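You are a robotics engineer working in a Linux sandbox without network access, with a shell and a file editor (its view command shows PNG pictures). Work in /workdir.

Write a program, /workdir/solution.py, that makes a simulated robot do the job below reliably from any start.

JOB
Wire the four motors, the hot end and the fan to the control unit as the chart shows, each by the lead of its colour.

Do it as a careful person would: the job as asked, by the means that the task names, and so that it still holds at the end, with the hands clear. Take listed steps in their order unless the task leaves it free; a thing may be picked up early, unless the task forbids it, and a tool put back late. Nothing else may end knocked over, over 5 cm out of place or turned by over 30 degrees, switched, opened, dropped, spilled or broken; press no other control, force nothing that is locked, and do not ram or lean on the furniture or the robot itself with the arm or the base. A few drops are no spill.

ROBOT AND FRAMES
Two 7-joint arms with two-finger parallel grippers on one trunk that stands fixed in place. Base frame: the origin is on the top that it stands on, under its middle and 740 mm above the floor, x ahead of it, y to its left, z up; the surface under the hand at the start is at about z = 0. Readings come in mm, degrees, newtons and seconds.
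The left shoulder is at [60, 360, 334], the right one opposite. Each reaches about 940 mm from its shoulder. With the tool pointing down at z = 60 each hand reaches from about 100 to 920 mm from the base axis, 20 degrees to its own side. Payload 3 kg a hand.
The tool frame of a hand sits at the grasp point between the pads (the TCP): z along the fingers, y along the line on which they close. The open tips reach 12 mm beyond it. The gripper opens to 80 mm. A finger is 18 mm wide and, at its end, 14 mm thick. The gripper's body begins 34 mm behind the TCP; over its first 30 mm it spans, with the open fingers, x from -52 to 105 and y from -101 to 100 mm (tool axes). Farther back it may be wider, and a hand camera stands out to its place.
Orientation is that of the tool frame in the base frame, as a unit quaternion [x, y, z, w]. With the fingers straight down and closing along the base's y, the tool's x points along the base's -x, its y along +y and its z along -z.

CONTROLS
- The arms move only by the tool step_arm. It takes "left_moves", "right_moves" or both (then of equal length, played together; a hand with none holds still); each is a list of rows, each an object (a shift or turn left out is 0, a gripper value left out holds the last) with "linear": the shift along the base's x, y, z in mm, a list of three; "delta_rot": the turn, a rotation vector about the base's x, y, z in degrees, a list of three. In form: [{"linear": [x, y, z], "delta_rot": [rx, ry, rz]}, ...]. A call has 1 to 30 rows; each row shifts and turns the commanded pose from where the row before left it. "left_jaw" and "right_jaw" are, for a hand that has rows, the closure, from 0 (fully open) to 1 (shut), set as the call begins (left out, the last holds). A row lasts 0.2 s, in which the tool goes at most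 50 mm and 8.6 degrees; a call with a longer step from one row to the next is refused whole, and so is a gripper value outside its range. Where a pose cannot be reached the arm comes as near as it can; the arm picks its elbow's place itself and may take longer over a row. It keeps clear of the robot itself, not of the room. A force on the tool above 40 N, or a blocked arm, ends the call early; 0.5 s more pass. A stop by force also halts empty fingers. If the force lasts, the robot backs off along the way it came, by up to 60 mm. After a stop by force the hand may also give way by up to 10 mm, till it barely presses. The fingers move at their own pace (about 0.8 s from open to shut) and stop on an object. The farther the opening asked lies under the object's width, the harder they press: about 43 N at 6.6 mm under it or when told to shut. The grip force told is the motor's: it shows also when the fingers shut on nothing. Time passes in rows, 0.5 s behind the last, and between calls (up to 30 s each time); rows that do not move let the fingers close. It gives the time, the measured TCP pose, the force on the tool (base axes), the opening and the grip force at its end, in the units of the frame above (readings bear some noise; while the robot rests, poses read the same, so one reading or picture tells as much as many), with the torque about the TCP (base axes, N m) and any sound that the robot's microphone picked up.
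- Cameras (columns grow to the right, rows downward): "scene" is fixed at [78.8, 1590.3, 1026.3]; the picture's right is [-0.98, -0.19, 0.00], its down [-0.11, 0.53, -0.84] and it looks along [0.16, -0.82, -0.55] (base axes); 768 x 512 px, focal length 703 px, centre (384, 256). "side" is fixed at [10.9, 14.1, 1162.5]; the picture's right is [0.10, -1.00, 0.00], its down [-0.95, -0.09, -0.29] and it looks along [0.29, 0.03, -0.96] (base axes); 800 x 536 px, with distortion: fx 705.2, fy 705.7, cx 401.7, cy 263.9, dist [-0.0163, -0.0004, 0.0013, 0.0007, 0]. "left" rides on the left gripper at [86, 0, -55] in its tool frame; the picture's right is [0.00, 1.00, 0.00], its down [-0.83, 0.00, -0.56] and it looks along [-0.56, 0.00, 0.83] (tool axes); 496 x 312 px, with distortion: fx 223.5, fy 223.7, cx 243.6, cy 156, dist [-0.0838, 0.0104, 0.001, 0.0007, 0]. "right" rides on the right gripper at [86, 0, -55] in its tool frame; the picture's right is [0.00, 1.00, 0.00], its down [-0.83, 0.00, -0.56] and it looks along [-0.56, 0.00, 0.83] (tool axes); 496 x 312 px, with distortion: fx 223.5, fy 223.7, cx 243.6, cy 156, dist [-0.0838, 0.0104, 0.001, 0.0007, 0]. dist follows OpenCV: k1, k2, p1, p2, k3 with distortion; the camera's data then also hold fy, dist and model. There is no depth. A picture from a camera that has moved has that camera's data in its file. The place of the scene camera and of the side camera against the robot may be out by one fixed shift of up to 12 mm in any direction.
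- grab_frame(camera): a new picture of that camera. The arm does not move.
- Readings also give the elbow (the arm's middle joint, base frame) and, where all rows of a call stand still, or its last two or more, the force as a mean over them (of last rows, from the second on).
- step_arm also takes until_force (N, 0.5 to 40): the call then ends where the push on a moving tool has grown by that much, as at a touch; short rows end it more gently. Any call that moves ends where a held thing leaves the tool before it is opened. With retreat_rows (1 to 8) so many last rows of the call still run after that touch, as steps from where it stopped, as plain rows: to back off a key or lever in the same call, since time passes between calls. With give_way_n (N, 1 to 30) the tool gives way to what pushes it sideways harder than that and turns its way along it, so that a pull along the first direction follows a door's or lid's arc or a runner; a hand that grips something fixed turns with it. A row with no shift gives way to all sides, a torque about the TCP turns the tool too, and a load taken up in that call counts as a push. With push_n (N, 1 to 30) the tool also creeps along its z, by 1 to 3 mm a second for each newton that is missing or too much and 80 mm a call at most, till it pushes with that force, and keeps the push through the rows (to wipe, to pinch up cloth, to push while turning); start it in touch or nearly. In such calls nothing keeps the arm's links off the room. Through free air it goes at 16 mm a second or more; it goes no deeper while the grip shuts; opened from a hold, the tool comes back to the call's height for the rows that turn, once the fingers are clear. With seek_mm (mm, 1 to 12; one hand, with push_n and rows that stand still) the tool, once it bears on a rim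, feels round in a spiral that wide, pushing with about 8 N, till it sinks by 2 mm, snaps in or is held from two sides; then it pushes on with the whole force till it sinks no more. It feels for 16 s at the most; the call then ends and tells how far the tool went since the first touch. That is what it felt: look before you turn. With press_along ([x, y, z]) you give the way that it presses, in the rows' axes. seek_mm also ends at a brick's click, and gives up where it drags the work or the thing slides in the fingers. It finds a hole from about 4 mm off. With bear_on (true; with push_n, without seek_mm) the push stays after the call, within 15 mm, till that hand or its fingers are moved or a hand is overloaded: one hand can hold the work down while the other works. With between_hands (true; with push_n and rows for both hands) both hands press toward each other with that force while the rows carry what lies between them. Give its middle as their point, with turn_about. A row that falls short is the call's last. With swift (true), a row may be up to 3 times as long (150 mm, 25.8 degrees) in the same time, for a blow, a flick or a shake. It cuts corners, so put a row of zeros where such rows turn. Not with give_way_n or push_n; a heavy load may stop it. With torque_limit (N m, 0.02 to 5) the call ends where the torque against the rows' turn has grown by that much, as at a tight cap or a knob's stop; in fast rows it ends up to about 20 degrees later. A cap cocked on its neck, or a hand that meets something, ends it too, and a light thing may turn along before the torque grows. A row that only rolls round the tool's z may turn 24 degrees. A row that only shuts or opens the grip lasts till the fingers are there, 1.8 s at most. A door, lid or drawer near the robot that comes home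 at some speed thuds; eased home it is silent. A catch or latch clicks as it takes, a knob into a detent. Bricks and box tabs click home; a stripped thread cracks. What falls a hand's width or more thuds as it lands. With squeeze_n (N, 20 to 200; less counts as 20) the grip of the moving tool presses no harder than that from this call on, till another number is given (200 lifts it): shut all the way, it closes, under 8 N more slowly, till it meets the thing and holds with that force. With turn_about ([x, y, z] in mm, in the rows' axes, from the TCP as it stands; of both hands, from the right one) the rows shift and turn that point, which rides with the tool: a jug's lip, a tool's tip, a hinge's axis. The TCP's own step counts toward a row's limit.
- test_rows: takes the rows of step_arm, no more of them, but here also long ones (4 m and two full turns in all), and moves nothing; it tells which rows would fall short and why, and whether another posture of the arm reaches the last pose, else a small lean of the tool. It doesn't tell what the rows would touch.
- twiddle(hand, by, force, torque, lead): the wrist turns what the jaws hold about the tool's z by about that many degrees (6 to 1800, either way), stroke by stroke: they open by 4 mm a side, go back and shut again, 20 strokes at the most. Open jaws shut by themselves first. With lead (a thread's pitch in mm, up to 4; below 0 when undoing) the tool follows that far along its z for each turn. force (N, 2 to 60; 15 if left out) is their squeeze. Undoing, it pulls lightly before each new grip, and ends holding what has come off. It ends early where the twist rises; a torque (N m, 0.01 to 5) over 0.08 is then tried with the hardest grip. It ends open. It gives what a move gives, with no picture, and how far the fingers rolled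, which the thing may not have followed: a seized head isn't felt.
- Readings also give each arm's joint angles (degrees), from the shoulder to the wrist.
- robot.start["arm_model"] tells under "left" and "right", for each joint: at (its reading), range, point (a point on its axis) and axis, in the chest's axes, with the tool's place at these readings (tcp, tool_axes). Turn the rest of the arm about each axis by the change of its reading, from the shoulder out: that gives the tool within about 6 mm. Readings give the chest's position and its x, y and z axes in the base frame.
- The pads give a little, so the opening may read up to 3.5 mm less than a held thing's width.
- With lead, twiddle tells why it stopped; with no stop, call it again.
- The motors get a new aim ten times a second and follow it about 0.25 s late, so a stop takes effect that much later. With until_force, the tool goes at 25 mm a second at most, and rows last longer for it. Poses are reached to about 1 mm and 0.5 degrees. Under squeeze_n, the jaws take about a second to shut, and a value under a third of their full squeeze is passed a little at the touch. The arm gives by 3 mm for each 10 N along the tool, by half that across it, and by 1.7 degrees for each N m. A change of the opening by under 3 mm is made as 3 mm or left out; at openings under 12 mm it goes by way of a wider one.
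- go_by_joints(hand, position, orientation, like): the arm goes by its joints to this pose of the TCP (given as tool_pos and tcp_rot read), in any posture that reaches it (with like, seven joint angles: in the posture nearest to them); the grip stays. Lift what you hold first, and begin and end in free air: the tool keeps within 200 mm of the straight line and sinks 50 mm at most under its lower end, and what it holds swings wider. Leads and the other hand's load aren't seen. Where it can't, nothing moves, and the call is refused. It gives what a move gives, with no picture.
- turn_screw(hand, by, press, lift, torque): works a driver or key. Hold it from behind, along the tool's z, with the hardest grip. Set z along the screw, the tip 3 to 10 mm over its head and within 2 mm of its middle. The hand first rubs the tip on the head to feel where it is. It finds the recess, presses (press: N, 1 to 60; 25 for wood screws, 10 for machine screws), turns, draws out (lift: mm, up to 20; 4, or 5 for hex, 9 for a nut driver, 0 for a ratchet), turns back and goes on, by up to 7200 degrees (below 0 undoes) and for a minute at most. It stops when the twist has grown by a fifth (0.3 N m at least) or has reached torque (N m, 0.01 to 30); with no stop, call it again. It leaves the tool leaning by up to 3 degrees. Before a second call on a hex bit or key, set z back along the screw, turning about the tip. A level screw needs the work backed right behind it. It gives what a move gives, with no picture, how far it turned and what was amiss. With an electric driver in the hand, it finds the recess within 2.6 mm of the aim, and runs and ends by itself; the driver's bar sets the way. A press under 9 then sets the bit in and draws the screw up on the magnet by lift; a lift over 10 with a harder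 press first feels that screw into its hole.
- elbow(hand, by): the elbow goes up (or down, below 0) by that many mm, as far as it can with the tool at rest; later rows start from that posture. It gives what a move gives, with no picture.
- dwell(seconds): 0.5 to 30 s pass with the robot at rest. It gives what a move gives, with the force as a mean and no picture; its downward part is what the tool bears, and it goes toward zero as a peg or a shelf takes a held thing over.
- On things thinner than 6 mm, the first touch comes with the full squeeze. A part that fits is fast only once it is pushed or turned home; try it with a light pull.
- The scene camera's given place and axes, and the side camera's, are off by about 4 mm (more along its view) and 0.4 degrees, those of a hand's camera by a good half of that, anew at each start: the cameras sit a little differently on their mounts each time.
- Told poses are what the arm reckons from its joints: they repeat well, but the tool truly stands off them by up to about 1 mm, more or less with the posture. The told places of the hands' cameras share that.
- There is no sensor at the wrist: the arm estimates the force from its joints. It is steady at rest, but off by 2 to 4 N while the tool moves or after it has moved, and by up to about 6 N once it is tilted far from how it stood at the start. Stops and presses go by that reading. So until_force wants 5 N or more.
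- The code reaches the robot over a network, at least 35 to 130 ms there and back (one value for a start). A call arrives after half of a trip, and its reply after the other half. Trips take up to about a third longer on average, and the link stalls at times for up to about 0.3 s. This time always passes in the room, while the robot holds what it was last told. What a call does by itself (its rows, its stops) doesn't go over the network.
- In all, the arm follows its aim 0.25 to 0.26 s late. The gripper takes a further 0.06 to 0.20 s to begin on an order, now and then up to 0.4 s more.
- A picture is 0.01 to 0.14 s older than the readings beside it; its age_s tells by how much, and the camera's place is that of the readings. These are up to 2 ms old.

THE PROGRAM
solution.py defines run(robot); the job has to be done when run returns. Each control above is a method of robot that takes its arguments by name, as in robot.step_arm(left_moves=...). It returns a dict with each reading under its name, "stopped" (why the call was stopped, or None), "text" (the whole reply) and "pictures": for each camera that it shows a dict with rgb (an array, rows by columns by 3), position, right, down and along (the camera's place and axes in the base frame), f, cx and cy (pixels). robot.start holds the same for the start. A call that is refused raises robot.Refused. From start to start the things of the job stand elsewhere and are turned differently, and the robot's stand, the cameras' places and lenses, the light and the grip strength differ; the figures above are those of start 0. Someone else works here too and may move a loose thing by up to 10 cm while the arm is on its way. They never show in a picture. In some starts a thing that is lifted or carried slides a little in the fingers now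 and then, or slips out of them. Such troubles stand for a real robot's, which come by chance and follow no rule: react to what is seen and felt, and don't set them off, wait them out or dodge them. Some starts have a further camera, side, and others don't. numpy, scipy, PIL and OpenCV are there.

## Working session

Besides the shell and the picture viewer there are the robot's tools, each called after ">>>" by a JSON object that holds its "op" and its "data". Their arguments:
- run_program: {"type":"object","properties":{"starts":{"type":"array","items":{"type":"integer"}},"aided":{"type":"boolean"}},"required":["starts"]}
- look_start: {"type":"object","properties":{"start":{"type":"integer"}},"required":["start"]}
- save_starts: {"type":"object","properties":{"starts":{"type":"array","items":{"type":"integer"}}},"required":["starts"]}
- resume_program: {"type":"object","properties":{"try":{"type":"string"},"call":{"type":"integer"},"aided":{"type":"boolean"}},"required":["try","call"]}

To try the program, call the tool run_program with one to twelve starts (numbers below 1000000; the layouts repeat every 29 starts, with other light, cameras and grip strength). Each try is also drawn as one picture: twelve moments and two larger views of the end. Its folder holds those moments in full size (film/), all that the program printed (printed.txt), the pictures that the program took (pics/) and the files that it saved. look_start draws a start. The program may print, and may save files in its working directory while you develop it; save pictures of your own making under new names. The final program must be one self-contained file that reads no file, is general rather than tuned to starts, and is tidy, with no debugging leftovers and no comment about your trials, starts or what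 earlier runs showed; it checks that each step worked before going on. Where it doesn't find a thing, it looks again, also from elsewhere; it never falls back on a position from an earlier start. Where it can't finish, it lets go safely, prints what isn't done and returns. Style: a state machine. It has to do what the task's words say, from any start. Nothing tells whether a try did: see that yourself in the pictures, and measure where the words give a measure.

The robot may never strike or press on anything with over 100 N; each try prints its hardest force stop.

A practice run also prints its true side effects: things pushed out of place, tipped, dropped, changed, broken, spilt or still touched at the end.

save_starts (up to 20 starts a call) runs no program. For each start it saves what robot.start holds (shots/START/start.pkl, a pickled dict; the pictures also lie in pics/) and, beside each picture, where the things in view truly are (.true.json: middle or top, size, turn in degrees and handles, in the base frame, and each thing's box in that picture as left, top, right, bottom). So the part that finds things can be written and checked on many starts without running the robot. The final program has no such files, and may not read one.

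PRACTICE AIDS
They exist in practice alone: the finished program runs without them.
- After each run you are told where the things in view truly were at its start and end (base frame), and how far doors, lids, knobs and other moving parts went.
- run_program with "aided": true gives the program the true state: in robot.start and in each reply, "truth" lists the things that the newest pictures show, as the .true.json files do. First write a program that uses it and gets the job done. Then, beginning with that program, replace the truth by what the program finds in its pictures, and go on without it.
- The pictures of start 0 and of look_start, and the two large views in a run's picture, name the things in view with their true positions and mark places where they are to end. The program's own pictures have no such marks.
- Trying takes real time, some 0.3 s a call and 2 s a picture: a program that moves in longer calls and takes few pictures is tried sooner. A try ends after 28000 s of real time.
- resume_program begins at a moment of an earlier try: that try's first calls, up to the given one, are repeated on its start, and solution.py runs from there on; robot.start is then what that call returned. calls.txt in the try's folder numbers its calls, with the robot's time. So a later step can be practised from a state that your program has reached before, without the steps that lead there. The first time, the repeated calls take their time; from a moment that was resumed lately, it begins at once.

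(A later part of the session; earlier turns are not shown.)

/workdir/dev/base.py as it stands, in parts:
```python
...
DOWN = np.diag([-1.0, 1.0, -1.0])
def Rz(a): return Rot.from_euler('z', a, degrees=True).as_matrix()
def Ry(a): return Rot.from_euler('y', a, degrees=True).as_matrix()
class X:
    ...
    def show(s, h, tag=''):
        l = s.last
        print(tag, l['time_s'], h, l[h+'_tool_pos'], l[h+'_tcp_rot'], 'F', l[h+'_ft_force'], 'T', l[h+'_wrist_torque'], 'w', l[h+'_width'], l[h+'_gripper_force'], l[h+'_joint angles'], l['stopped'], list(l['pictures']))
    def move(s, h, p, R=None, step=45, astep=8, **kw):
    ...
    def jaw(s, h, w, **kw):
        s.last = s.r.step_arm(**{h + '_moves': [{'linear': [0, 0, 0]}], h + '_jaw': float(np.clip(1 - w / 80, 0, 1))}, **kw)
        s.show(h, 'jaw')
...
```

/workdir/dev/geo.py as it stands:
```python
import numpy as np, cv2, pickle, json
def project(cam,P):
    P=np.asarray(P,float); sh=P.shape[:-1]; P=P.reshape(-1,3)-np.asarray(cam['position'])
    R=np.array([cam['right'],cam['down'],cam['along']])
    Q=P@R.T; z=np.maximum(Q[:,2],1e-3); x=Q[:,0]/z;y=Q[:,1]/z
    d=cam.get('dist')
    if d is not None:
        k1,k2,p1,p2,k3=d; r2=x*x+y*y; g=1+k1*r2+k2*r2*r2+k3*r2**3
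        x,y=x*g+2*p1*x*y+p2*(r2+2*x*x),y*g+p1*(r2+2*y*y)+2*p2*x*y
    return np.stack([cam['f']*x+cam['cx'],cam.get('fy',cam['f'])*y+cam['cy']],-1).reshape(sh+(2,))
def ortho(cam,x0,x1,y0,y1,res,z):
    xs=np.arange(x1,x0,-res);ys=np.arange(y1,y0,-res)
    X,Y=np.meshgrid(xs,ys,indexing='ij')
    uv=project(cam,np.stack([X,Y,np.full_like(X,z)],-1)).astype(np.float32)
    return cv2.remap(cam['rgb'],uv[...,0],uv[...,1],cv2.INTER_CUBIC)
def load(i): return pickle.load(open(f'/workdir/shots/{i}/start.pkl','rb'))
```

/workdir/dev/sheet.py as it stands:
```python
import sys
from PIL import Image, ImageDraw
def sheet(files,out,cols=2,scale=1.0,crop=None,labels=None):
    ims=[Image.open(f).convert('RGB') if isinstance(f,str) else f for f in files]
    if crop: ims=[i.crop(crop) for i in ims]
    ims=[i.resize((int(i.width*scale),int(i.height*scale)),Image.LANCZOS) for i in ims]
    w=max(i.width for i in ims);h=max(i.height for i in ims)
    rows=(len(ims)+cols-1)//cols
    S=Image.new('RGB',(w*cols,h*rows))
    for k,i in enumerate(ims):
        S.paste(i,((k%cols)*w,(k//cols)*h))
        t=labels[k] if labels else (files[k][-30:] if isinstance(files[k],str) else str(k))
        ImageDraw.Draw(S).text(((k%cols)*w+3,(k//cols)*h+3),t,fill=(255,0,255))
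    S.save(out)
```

View /workdir/view/a.png

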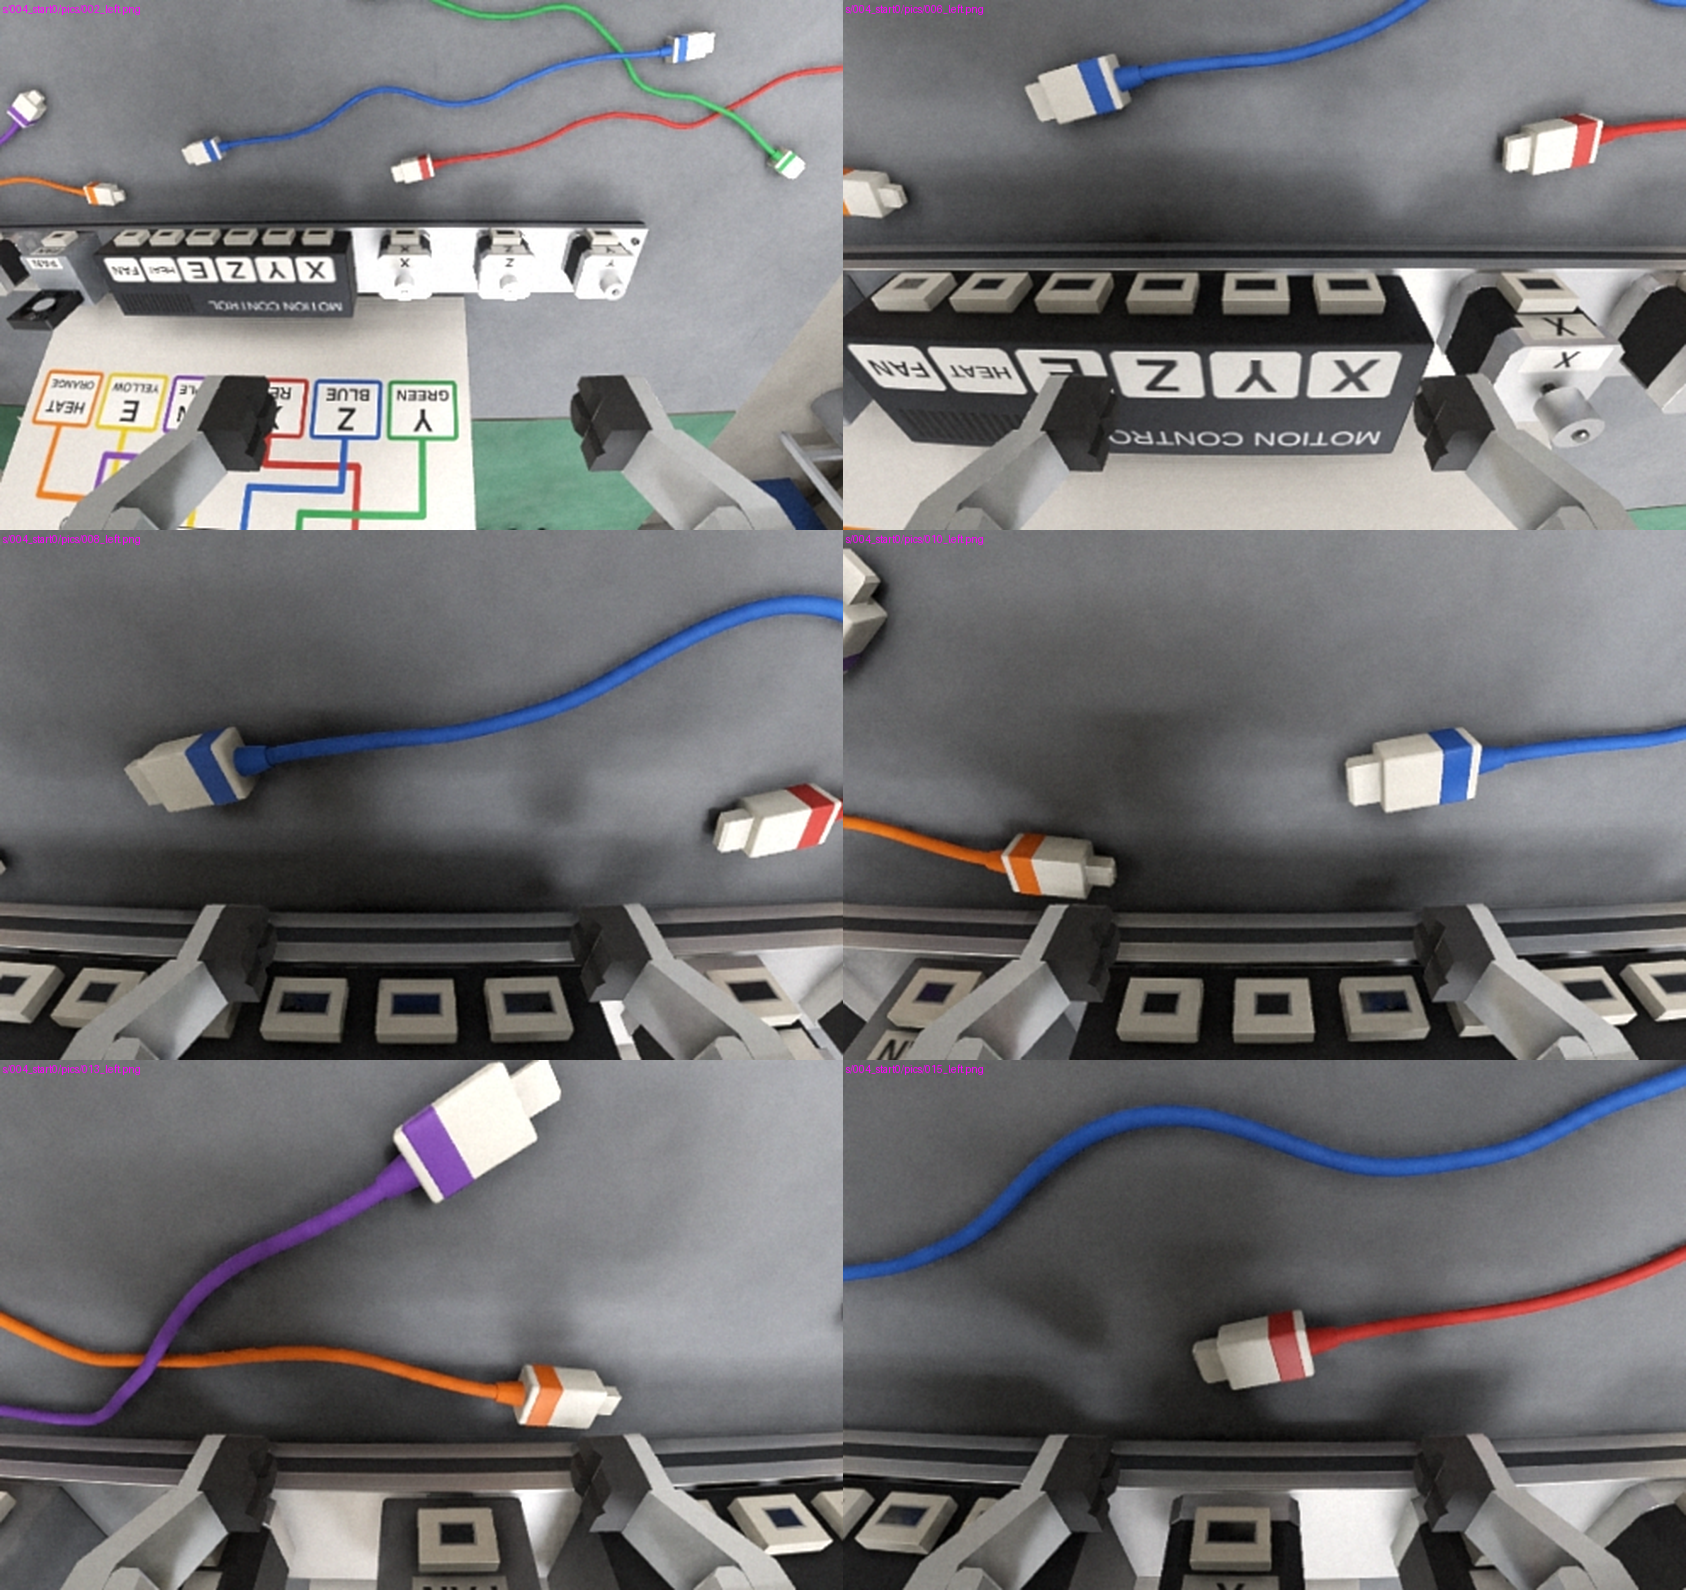

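View /workdir/view/b.png

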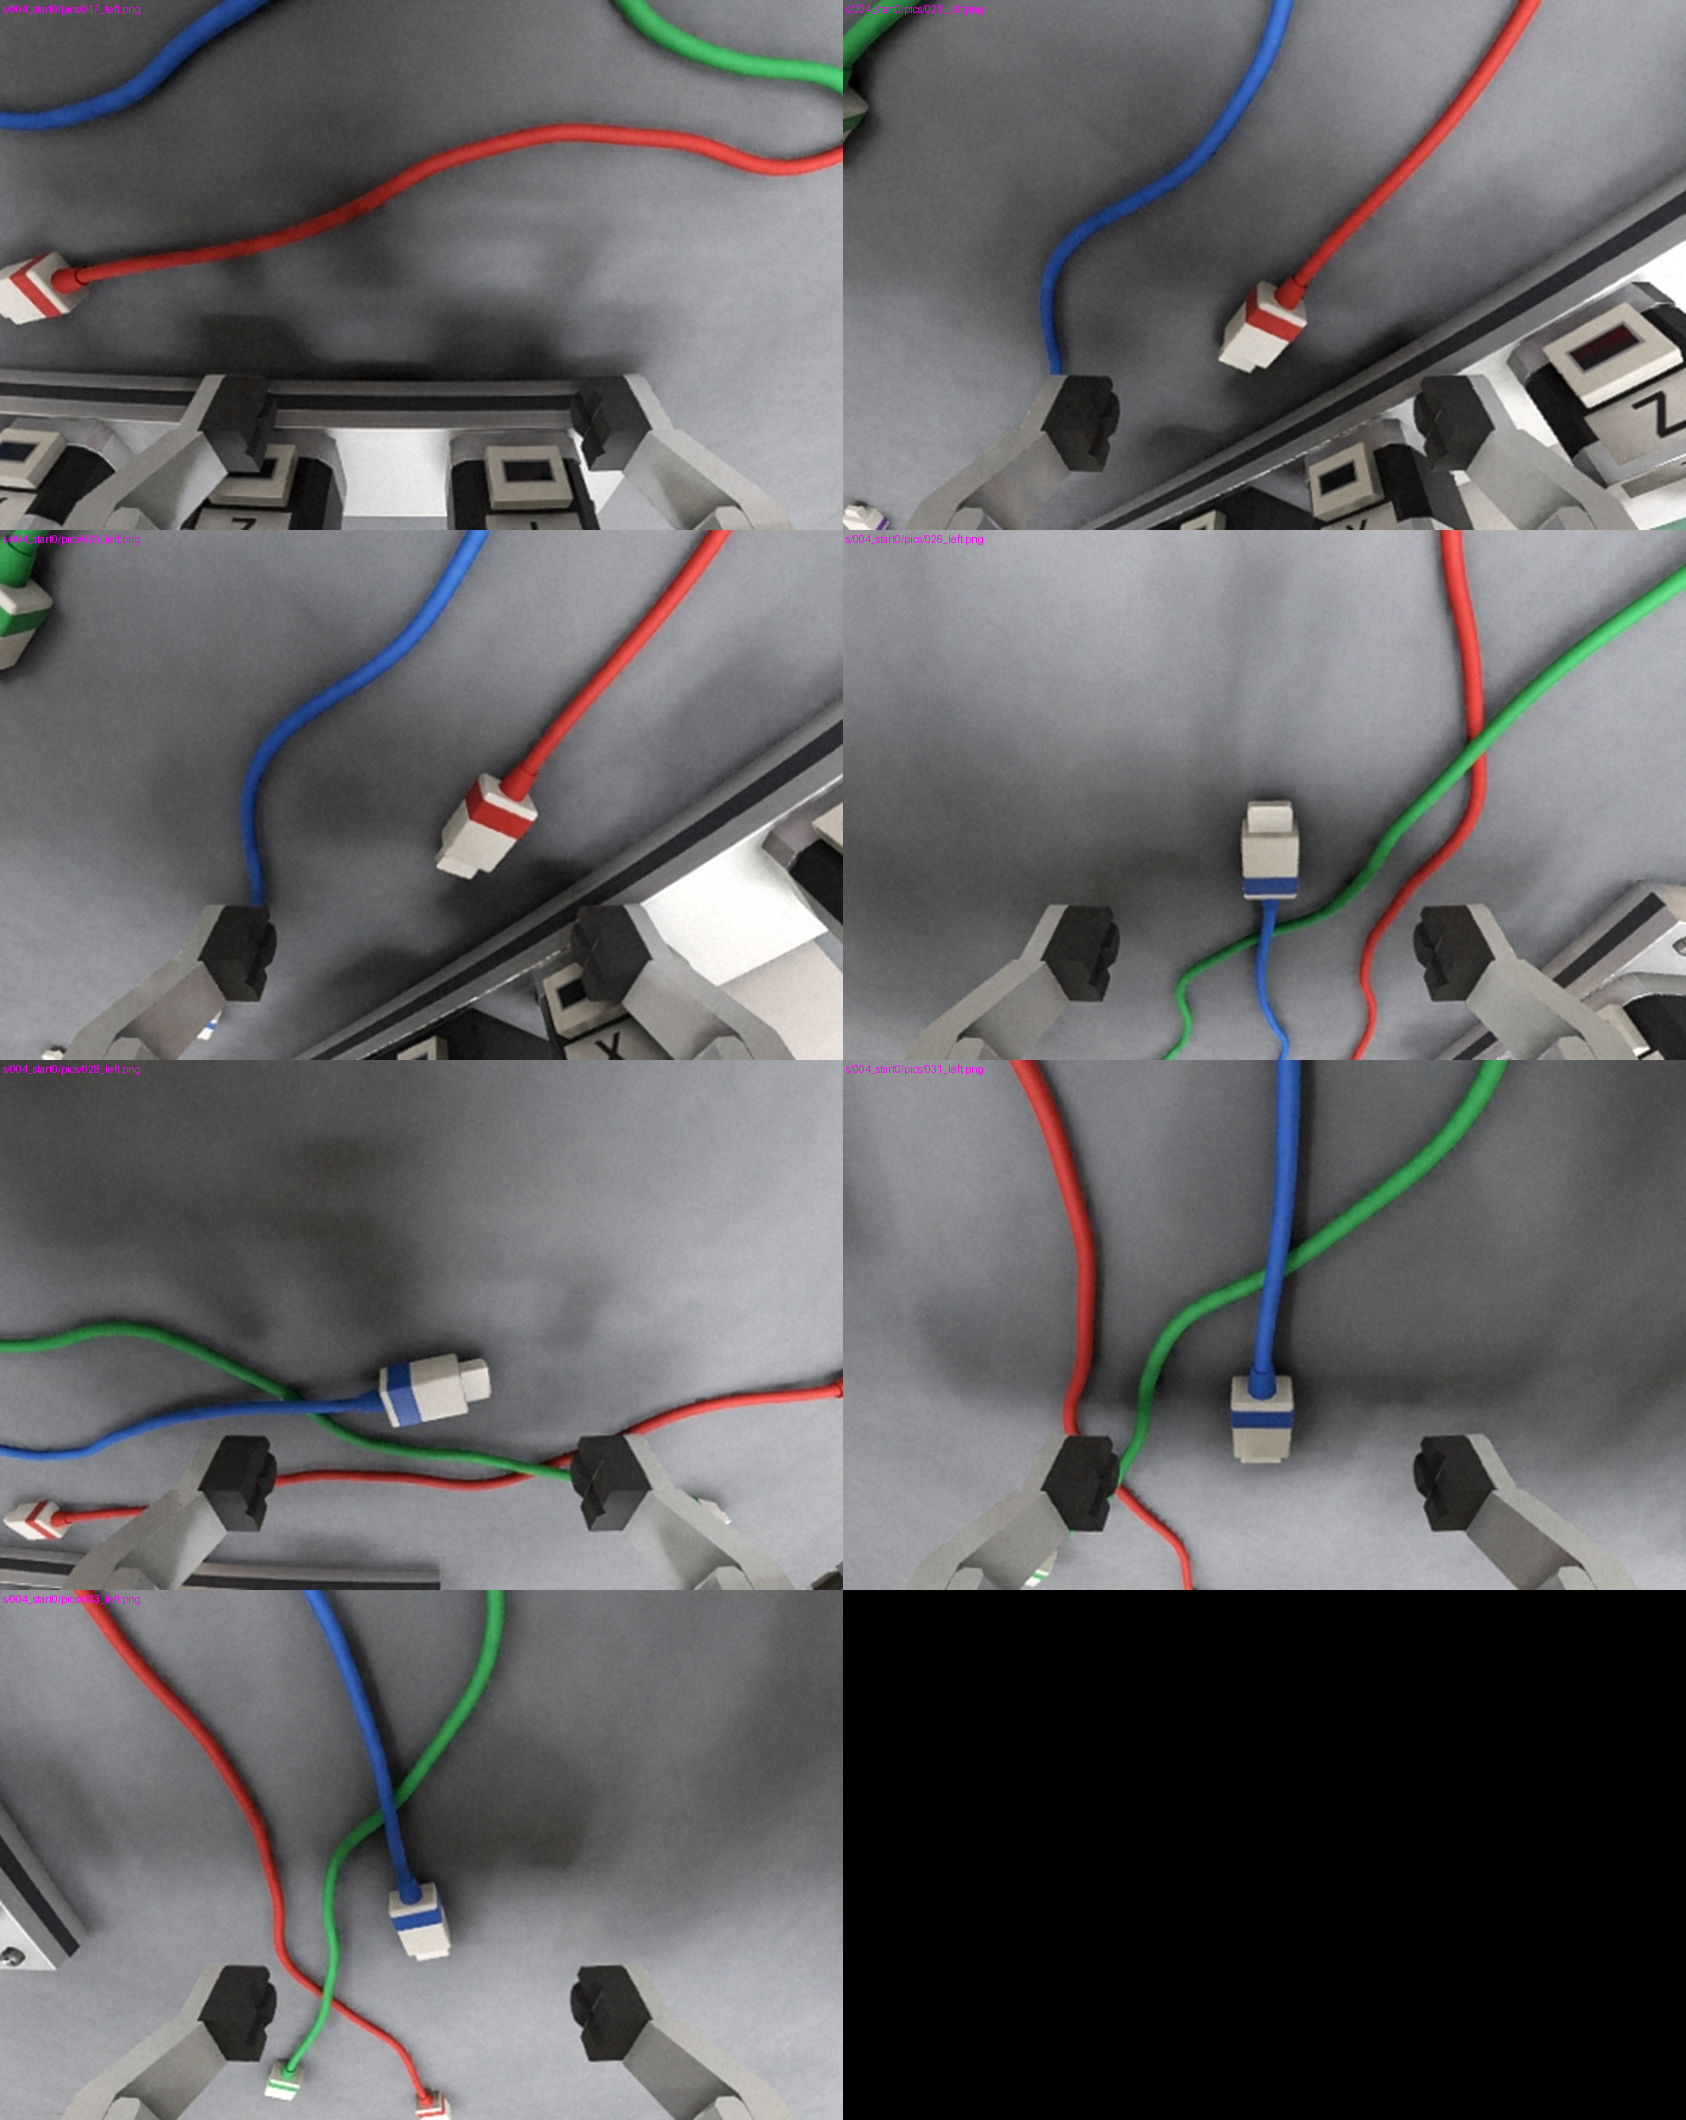

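View /workdir/runs/004_start0/film.png

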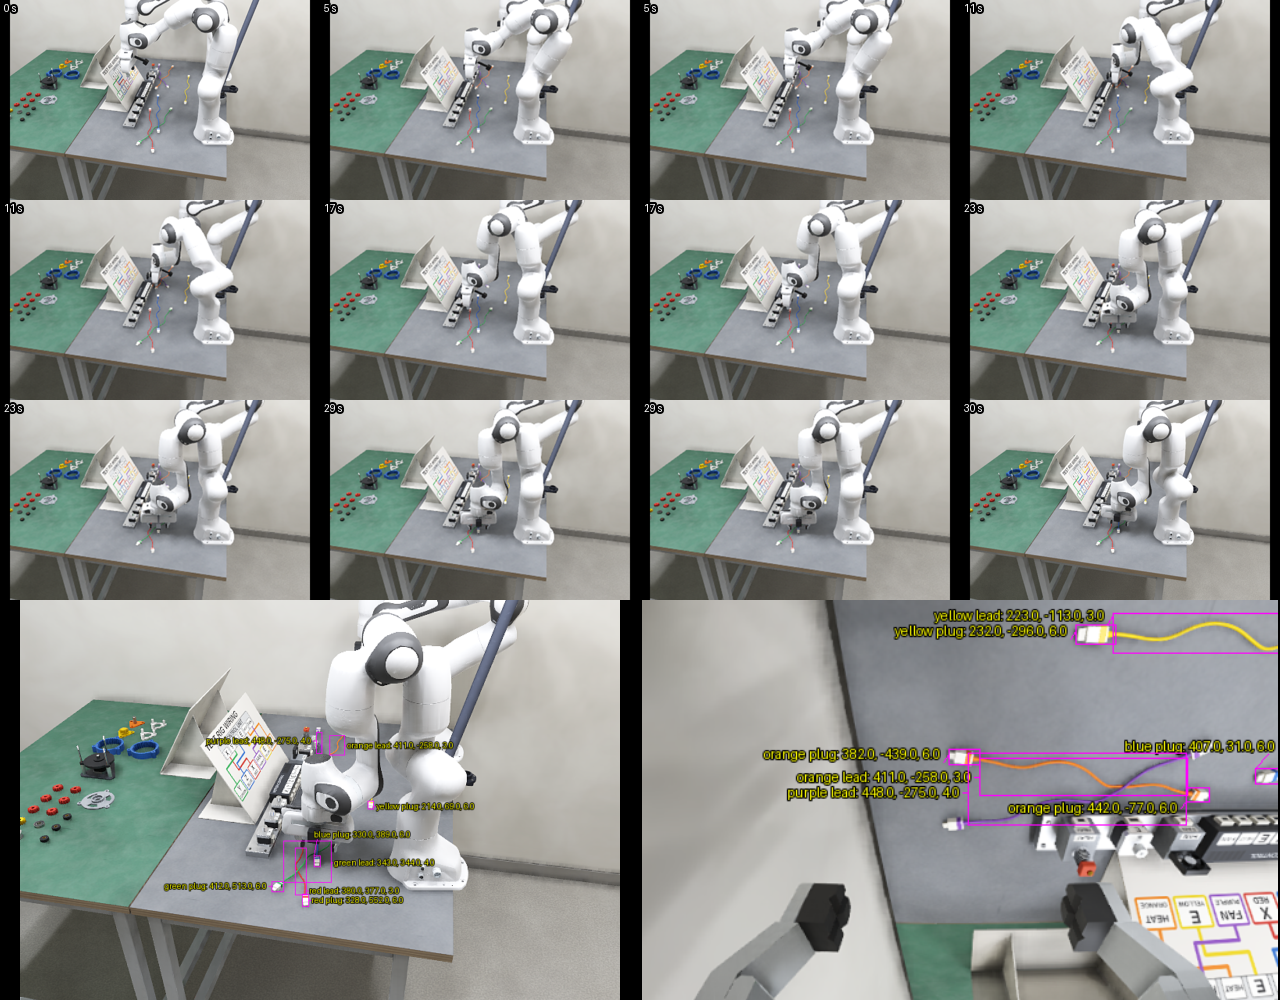

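```bash
cd /workdir; cat >> dev/geo.py <<'E'
from PIL import Image, ImageDraw
def plane_view(cam,o,u,v,ur,vr,res,grid=10,lab=True):
    """image of the plane o+a*u+b*v ; a to the right, b upward"""
    a=np.arange(ur[0],ur[1],res)+res/2;b=np.arange(vr[1],vr[0],-res)-res/2
    A,B=np.meshgrid(a,b)
    P=np.asarray(o,float)+A[...,None]*np.asarray(u,float)+B[...,None]*np.asarray(v,float)
    uv=project(cam,P).astype(np.float32)
    im=Image.fromarray(cv2.remap(cam['rgb'],uv[...,0],uv[...,1],cv2.INTER_CUBIC))
    d=ImageDraw.Draw(im)
    if grid:
        for t in np.arange(np.ceil(ur[0]/grid)*grid,ur[1],grid):
            for s in np.arange(np.ceil(vr[0]/grid)*grid,vr[1],grid):
                x=(t-ur[0])/res;y=(vr[1]-s)/res
                d.line([x-2,y,x+2,y],fill=(0,255,255));d.line([x,y-2,x,y+2],fill=(0,255,255))
            d.text(((t-ur[0])/res-8,im.height-12),'%g'%t,fill=(255,255,0))
        for s in np.arange(np.ceil(vr[0]/grid)*grid,vr[1],grid): d.text((0,(vr[1]-s)/res-6),'%g'%s,fill=(255,255,0))
    return im
def snap(run,n):
    import glob
    r=pickle.load(open(glob.glob(f'/workdir/runs/{run}*/snap{n:02d}_*.pkl')[0],'rb'))
    return list(r['pictures'].values())[0]
E
cat dev/base.py > solution.py; cat >> solution.py <<'E'
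def run(robot):
    x = X(robot)
    x.move('right', [400, -350, 300], DOWN)
    x.move('left', [400, 200, 250], DOWN)
    T=Ry(-35)@DOWN
    x.move('left', [430, 290, 110], T); x.snap('left')
    for y in (190,90,10,-120,-230):
        x.move('left', [450, y, 80], T); x.snap('left')
    x.move('left', [470, -180, 170], DOWN); x.snap('left')
    x.move('left', [470, 60, 150], DOWN); x.snap('left')
    x.move('left', [470, 240, 150], DOWN); x.snap('left')
    x.move('left', [420, 130, 250], DOWN)
    # right camera looks at the left hand from the side
    from scipy.spatial.transform import Rotation as Rot
    Rr=Rot.from_euler('x',50,degrees=True).as_matrix()@Rz(90)@DOWN
    x.move('right', [420, -60, 300], Rr); x.snap('right')
    x.jaw('left',16); x.snap('right'); x.snap('left')
    x.move('left', [420, 60, 250], Rz(-90)@DOWN); x.snap('right')
    x.jaw('left',80); x.snap('right')
    x.jaw('left',0); x.snap('right'); x.snap('left')
E
```

```text
(no output)
```

>>> {"op": "run_program", "data": {"starts": [0]}}

```text
start 0: the program ran to its end; ended at 24 s after 33 calls; force stops 0; side effects: none; picture: runs/005_start0/film.png
truly, at the start (base frame, mm): red lead middle [380.0, 377.0, 3.0]; red plug middle [424.0, 200.0, 6.0], turned -166.0 degrees; red plug middle [328.0, 552.0, 6.0], turned 17.0 degrees; green lead middle [343.0, 344.0, 4.0]; green plug middle [296.0, 168.0, 6.0], turned 167.0 degrees; green plug middle [412.0, 513.0, 6.0], turned -26.0 degrees; blue lead middle [369.0, 210.0, 3.0]; blue plug middle [407.0, 31.0, 6.0], turned -168.0 degrees; blue plug middle [330.0, 389.0, 6.0], turned 13.0 degrees; yellow lead middle [223.0, -113.0, 3.0]; yellow plug middle [232.0, -296.0, 6.0], turned -177.0 degrees; yellow plug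 middle [214.0, 69.0, 6.0], turned 3.0 degrees; orange lead middle [411.0, -258.0, 3.0]; orange plug middle [382.0, -439.0, 6.0], turned 171.0 degrees; orange plug middle [442.0, -77.0, 6.0], turned -7.0 degrees; purple lead middle [448.0, -275.0, 4.0]
truly, at the end (base frame, mm): red lead middle [380.0, 377.0, 3.0]; red plug middle [424.0, 200.0, 6.0], turned -166.0 degrees; red plug middle [328.0, 552.0, 6.0], turned 17.0 degrees; green lead middle [343.0, 344.0, 4.0]; green plug middle [296.0, 168.0, 6.0], turned 167.0 degrees; green plug middle [412.0, 513.0, 6.0], turned -26.0 degrees; blue lead middle [369.0, 210.0, 3.0]; blue plug middle [407.0, 31.0, 6.0], turned -168.0 degrees; blue plug middle [330.0, 389.0, 6.0], turned 13.0 degrees; yellow lead middle [223.0, -113.0, 3.0]; yellow plug middle [232.0, -296.0, 6.0], turned -177.0 degrees; yellow plug middle [214.0, 69.0, 6.0], turned 3.0 degrees; orange lead middle [411.0, -258.0, 3.0]; orange plug middle [382.0, -439.0, 6.0], turned 171.0 degrees; orange plug middle [442.0, -77.0, 6.0], turned -7.0 degrees; purple lead middle [448.0, -275.0, 4.0]
8, 104.2, 160.6, 134.4, 28.8, -74.8] None []
move 7.9 left [449.5, 189.6, 79.7] [0.0, 0.954, 0.0, 0.301] F [1.0, 0.3, -0.4] T [-0.24, 0.25, 0.02] w 79.9 0.0 [-65.4, -53.1, 116.8, 147.3, 134.3, 18.1, -63.6] None []
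move 9.2 left [450.1, 89.3, 80.0] [0.0, 0.954, 0.001, 0.3] F [1.1, -0.4, 0.3] T [-0.18, 0.41, -0.03] w 79.9 0.0 [-72.2, -46.0, 129.1, 135.0, 123.0, 1.4, -51.7] None []
move 10.2 left [449.9, 10.4, 80.7] [-0.001, 0.954, 0.001, 0.301] F [0.8, -0.4, 0.1] T [-0.24, 0.32, -0.07] w 79.9 0.1 [-94.0, -39.3, 154.4, 121.8, 114.6, -17.9, -49.9] None []
move 11.7 left [450.1, -120.6, 79.8] [0.0, 0.954, 0.001, 0.301] F [0.9, 1.6, 1.4] T [-0.33, 0.24, -0.03] w 79.9 0.1 [-96.9, -56.0, 152.4, 82.0, 161.8, -33.5, -96.3] None []
move 12.6 left [449.8, -125.2, 79.6] [0.003, 0.954, -0.006, 0.301] F [0.4, -0.5, 0.3] T [-0.17, 0.25, -0.02] w 79.9 0.0 [-97.0, -56.0, 152.8, 81.7, 161.5, -33.0, -96.3] None []
move 13.3 left [451.0, -124.6, 81.3] [0.002, 0.955, -0.01, 0.295] F [1.0, -0.6, 1.8] T [-0.16, 0.3, -0.05] w 79.9 0.1 [-98.0, -55.3, 153.5, 81.8, 161.8, -32.9, -97.1] None []
move 14.3 left [455.3, -67.9, 100.6] [0.003, 0.977, -0.011, 0.213] F [-0.5, -1.1, 0.5] T [0.03, 0.08, -0.05] w 79.9 0.0 [-110.4, -43.8, 163.0, 91.7, 164.2, -32.4, -109.3] None []
move 15.2 left [455.2, -34.1, 106.0] [0.005, 0.98, -0.007, 0.2] F [1.1, 0.9, 0.0] T [-0.26, 0.15, -0.04] w 79.9 0.1 [-112.7, -39.3, 163.6, 98.3, 163.8, -30.5, -111.7] None []
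move 16.0 left [450.1, -16.4, 120.6] [0.001, 0.981, -0.007, 0.192] F [0.8, -0.2, 0.4] T [-0.13, 0.19, 0.06] w 79.9 0.3 [-113.6, -35.3, 163.9, 102.4, 163.7, -30.4, -112.8] None []
move 18.1 right [411.0, -190.8, 299.2] [-0.384, 0.888, 0.179, 0.179] F [0.7, -0.2, 0.9] T [-0.12, -0.06, 0.17] w 79.9 0.1 [38.3, -36.3, -18.8, 164.0, 19.6, 31.8, -40.7] None []
jaw 19.5 left [450.1, -16.3, 120.3] [0.001, 0.981, -0.006, 0.193] F [1.0, 0.1, 0.1] T [-0.17, 0.2, 0.02] w 15.5 0.0 [-113.6, -35.4, 163.9, 102.4, 163.7, -30.5, -112.8] None []
move 20.6 left [445.3, -9.0, 131.3] [0.065, 0.979, -0.001, 0.192] F [0.2, -1.9, 0.8] T [0.21, 0.15, -0.06] w 15.5 0.1 [-114.3, -32.3, 164.8, 105.4, 162.4, -29.7, -119.6] None []
jaw 22.0 left [445.4, -8.9, 131.1] [0.065, 0.979, -0.001, 0.192] F [0.1, -1.8, 0.8] T [0.2, 0.14, -0.07] w 79.9 0.0 [-114.3, -32.3, 164.8, 105.4, 162.4, -29.7, -119.5] None []
jaw 23.6 left [445.4, -8.9, 131.1] [0.065, 0.979, -0.001, 0.192] F [0.2, -1.9, 0.9] T [0.21, 0.16, -0.06] w 0.0 30.6 [-114.3, -32.3, 164.8, 105.4, 162.4, -29.7, -119.5] None []
```

```bash
cd /workdir; head -4 runs/005_start0/printed.txt; python3 -c "
import sys,glob; sys.path.insert(0,'dev')
from sheet import sheet; from geo import *
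ims=[Image.fromarray(snap('005',i)['rgb'][::-1,::-1]) for i in (0,1,2,3,4,9)]
sheet(ims,'view/a.png',2,1.7)
"
```

```text
move 2.1 right [399.7, -350.3, 299.4] [0.0, 1.0, 0.001, 0.001] F [2.3, 0.6, 0.4] T [-0.09, 0.3, 0.0] w 79.9 0.0 [5.0, -36.0, -3.3, 157.6, -2.2, 58.2, 3.5] None []
move 3.3 left [399.2, 199.5, 250.2] [0.0, 1.0, 0.001, 0.003] F [0.4, 0.2, 0.7] T [-0.05, 0.06, -0.06] w 79.9 0.0 [15.4, -24.2, 10.4, 156.4, 5.5, 47.3, 21.1] None []
move 6.4 left [431.5, 291.2, 109.9] [0.0, 0.954, 0.0, 0.299] F [1.7, 0.0, -0.1] T [-0.28, 0.24, -0.06] w 79.9 0.0 [-62.6, -51.8, 104.2, 160.6, 134.4, 28.8, -74.8] None []
move 7.9 left [449.5, 189.6, 79.7] [0.0, 0.954, 0.0, 0.301] F [1.0, 0.3, -0.4] T [-0.24, 0.25, 0.02] w 79.9 0.0 [-65.4, -53.1, 116.8, 147.3, 134.3, 18.1, -63.6] None []
```

View /workdir/view/a.png

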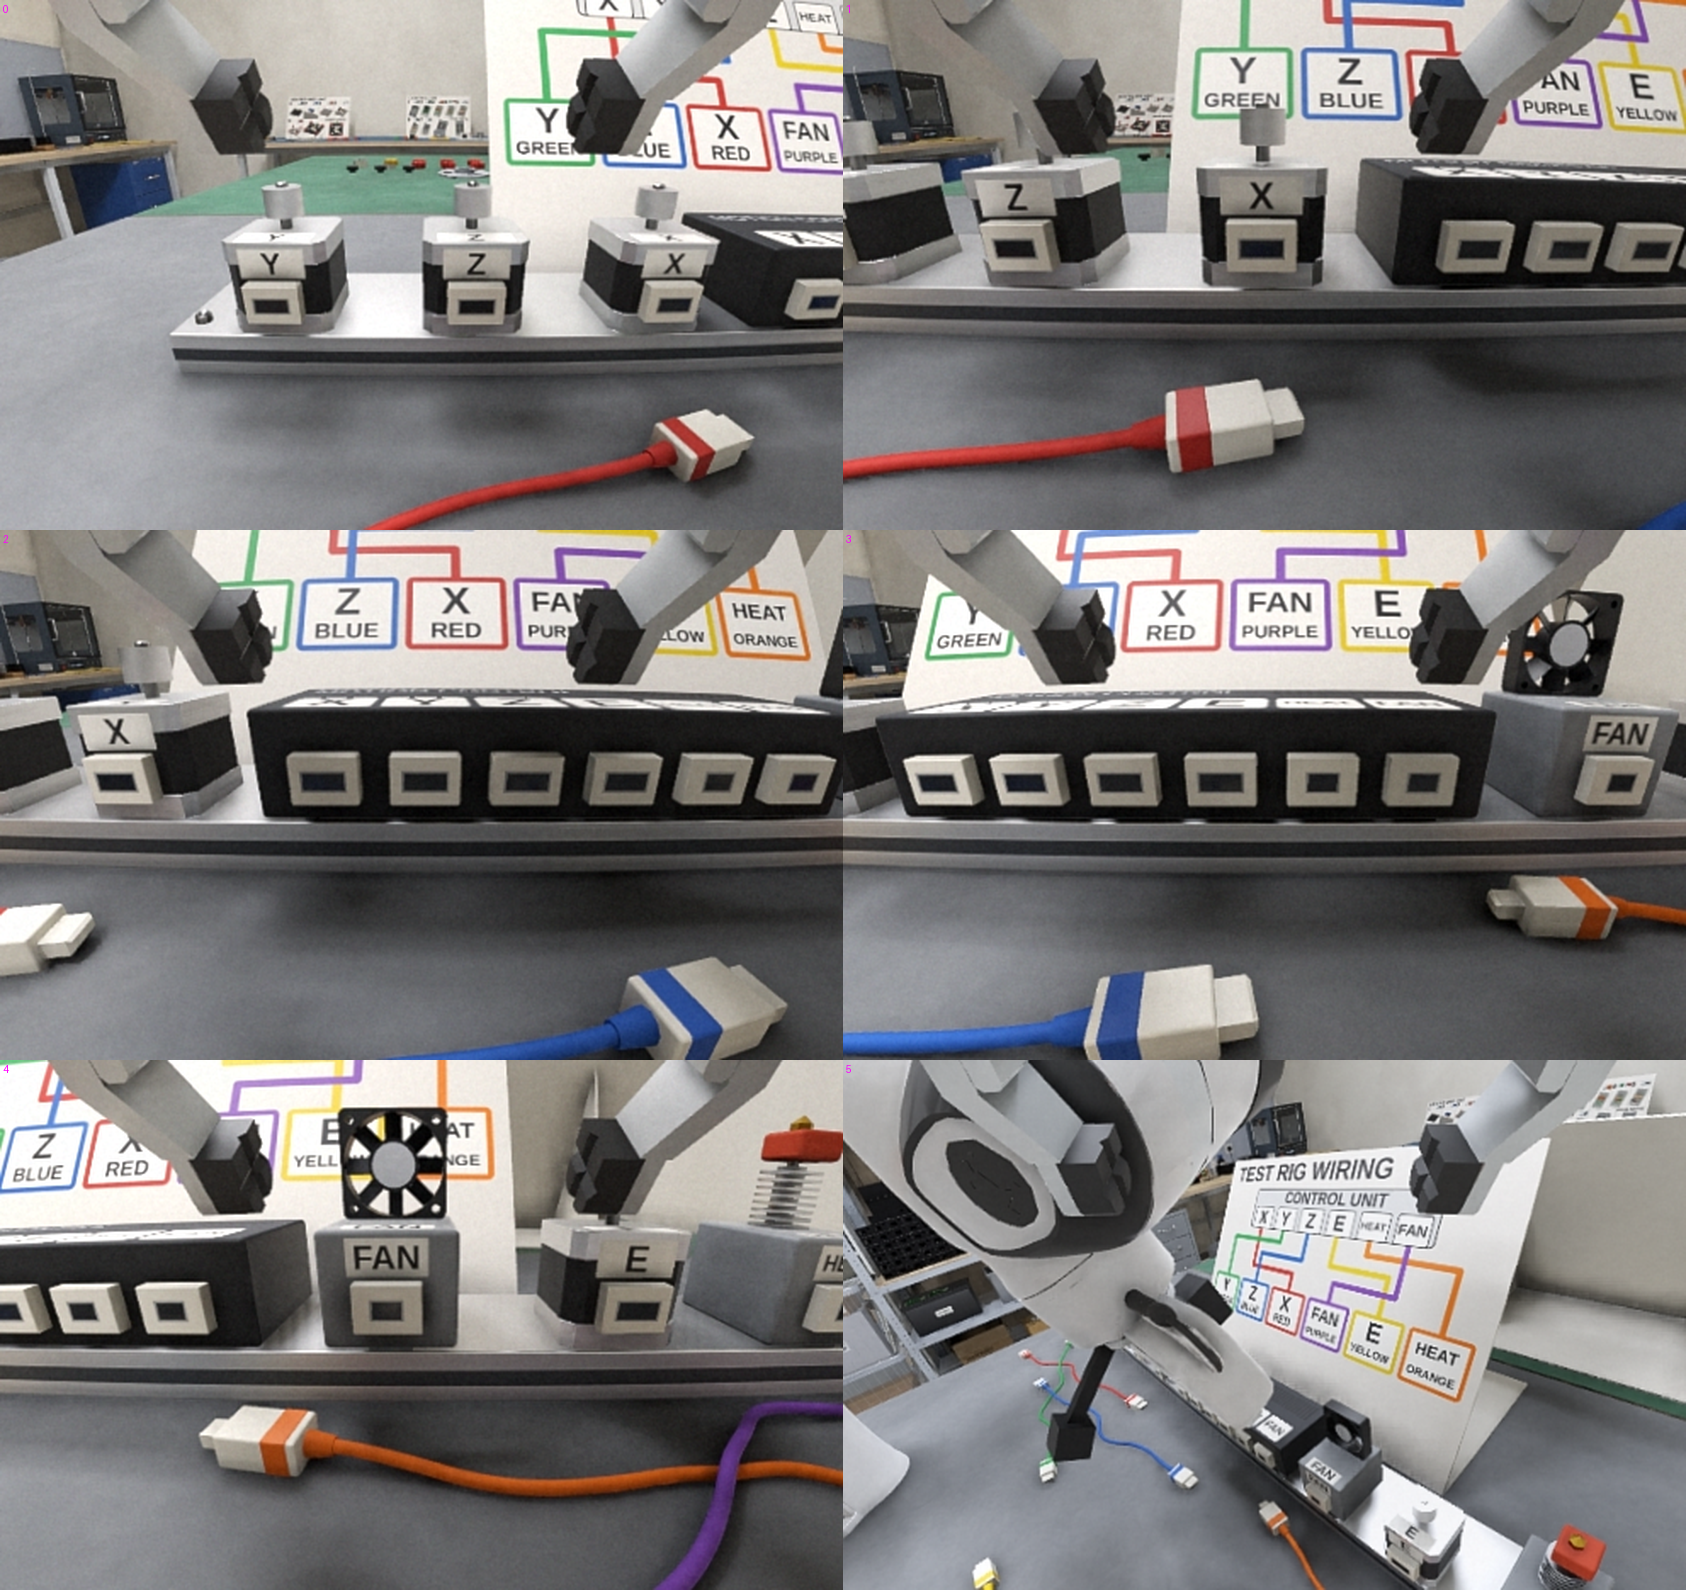

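```bash
cd /workdir; cat >> dev/geo.py <<'E'
def ray(cam,uv):
    K=np.array([[cam['f'],0,cam['cx']],[0,cam.get('fy',cam['f']),cam['cy']],[0,0,1]])
    p=cv2.undistortPoints(np.array([[uv]],float),K,np.asarray(cam.get('dist',np.zeros(5)),float))[0,0]
    d=p[0]*np.asarray(cam['right'])+p[1]*np.asarray(cam['down'])+np.asarray(cam['along'])
    return d/np.linalg.norm(d)
def tri(obs):
    A=np.zeros((3,3));b=np.zeros(3)
    for cam,uv in obs:
        d=ray(cam,uv);M=np.eye(3)-np.outer(d,d);A+=M;b+=M@cam['position']
    return np.linalg.solve(A,b)
E
python3 -c "
import sys,glob; sys.path.insert(0,'dev')
from sheet import sheet; from geo import *
def f(k,x,y):
    x-=843*(k%2); y-=530*(k//2)
    return (snap('005',k),(495-(x+.5)/1.7+.5,311-(y+.5)/1.7+.5))
print('X motor hole',tri([f(0,673,305),f(1,1262,248),f(2,118,780)]))
print('Z motor hole',tri([f(0,476,305),f(1,1015,248)]))
print('CU X',tri([f(1,1477,248),f(2,323,780),f(3,935,780)]))
print('CU FAN',tri([f(2,807,780),f(3,1422,780),f(4,170,1310)]))
print('FAN',tri([f(3,1622,780),f(4,391,1310)]))
print('X shaft top',tri([f(0,658,185),f(1,1262,108),f(2,146,645)]))
print('fan top',tri([f(3,1571,592),f(4,393,1108)]))
print('cu corner',tri([f(1,1406,170),f(2,250,713),f(3,880,713)]))
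ims=[plane_view(snap('005',1),(483,0,0),(0,-1,0),(0,0,1),(-230,-150),(0,70),0.15),plane_view(snap('005',2),(483,0,0),(0,-1,0),(0,0,1),(-140,-60),(0,70),0.15),plane_view(snap('005',3),(483,0,0),(0,-1,0),(0,0,1),(-50,30),(0,70),0.15)]
ims+=[plane_view(snap('004',3),(0,0,11),(0,-1,0),(1,0,0),(-70,10),(370,440),0.15),plane_view(snap('004',4),(0,0,11),(0,-1,0),(1,0,0),(80,160),(340,410),0.15),plane_view(snap('004',9),(0,0,11),(0,-1,0),(1,0,0),(-430,-350),(300,370),0.15)]
sheet(ims,'view/a.png',3)
"
```

```text
X motor hole [461.71177429 191.36918958  37.37367257]
Z motor hole [461.00053475 271.60503614  38.06408319]
CU X [461.73287456 122.02601551  37.53089135]
CU FAN [459.70096604 -38.05543765  38.15562979]
FAN [ 462.34772026 -109.47030373   37.28047151]
X shaft top [489.8685493  191.29584293  79.95757501]
fan top [ 506.09707245 -108.17939975  101.20711448]
cu corner [470.55843657 145.63223716  59.09456589]
```

View /workdir/view/a.png

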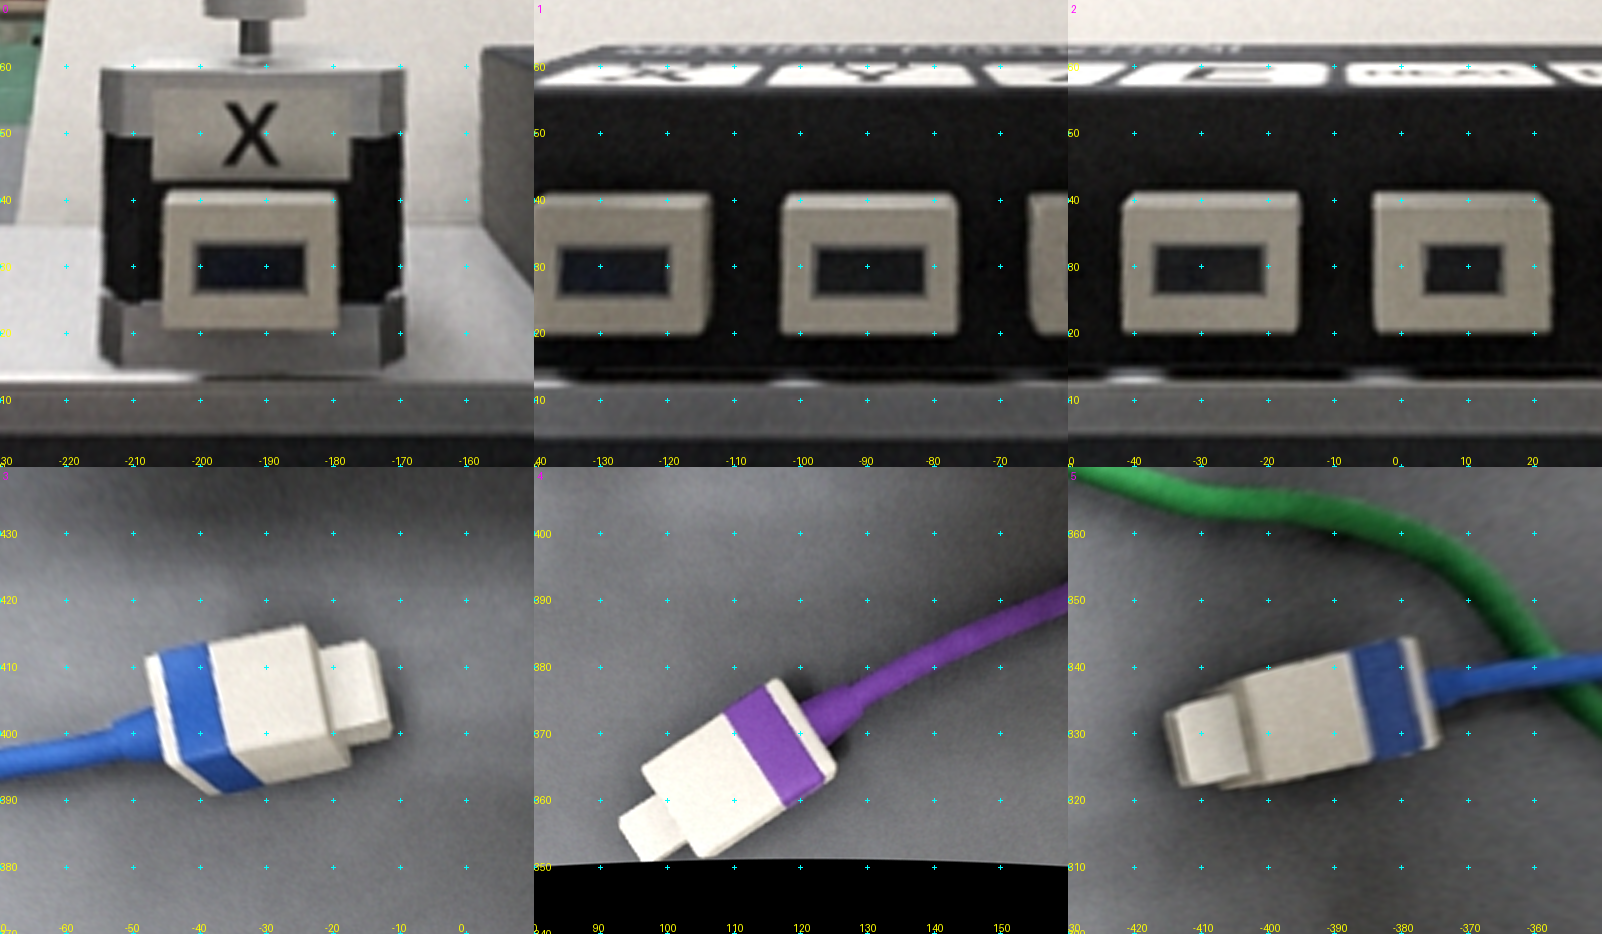

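```bash
cd /workdir; cat dev/base.py > solution.py; cat >> solution.py <<'E'
def run(robot):
    x = X(robot)
    x.move('right', [450, -300, 400], DOWN)
    x.move('left', [450, 100, 400], DOWN)
    from scipy.spatial.transform import Rotation as Rot
    Rr=Rot.from_euler('x',50,degrees=True).as_matrix()@Rz(90)@DOWN
    x.last=robot.go_by_joints(hand='right',position=[450,-100,450],orientation=Rot.from_matrix(Rr).as_quat().tolist()); x.show('right')
    x.jaw('left',16); x.snap('right'); x.snap('left')
    x.move('left', [450, 60, 400], Rz(-90)@DOWN); x.snap('right')
    x.jaw('left',80); x.snap('right')
    x.move('left', [450, 60, 400], Rz(90)@DOWN); x.snap('right')
    x.jaw('left',16); x.snap('right')
    x.move('left', [450, 20, 440], Rz(90)@DOWN); x.snap('right')
    x.jaw('left',0); x.snap('right'); x.snap('left')
    x.move('left', [450, 100, 500], Rz(0)@DOWN); x.snap('right')
E
```

```text
(no output)
```

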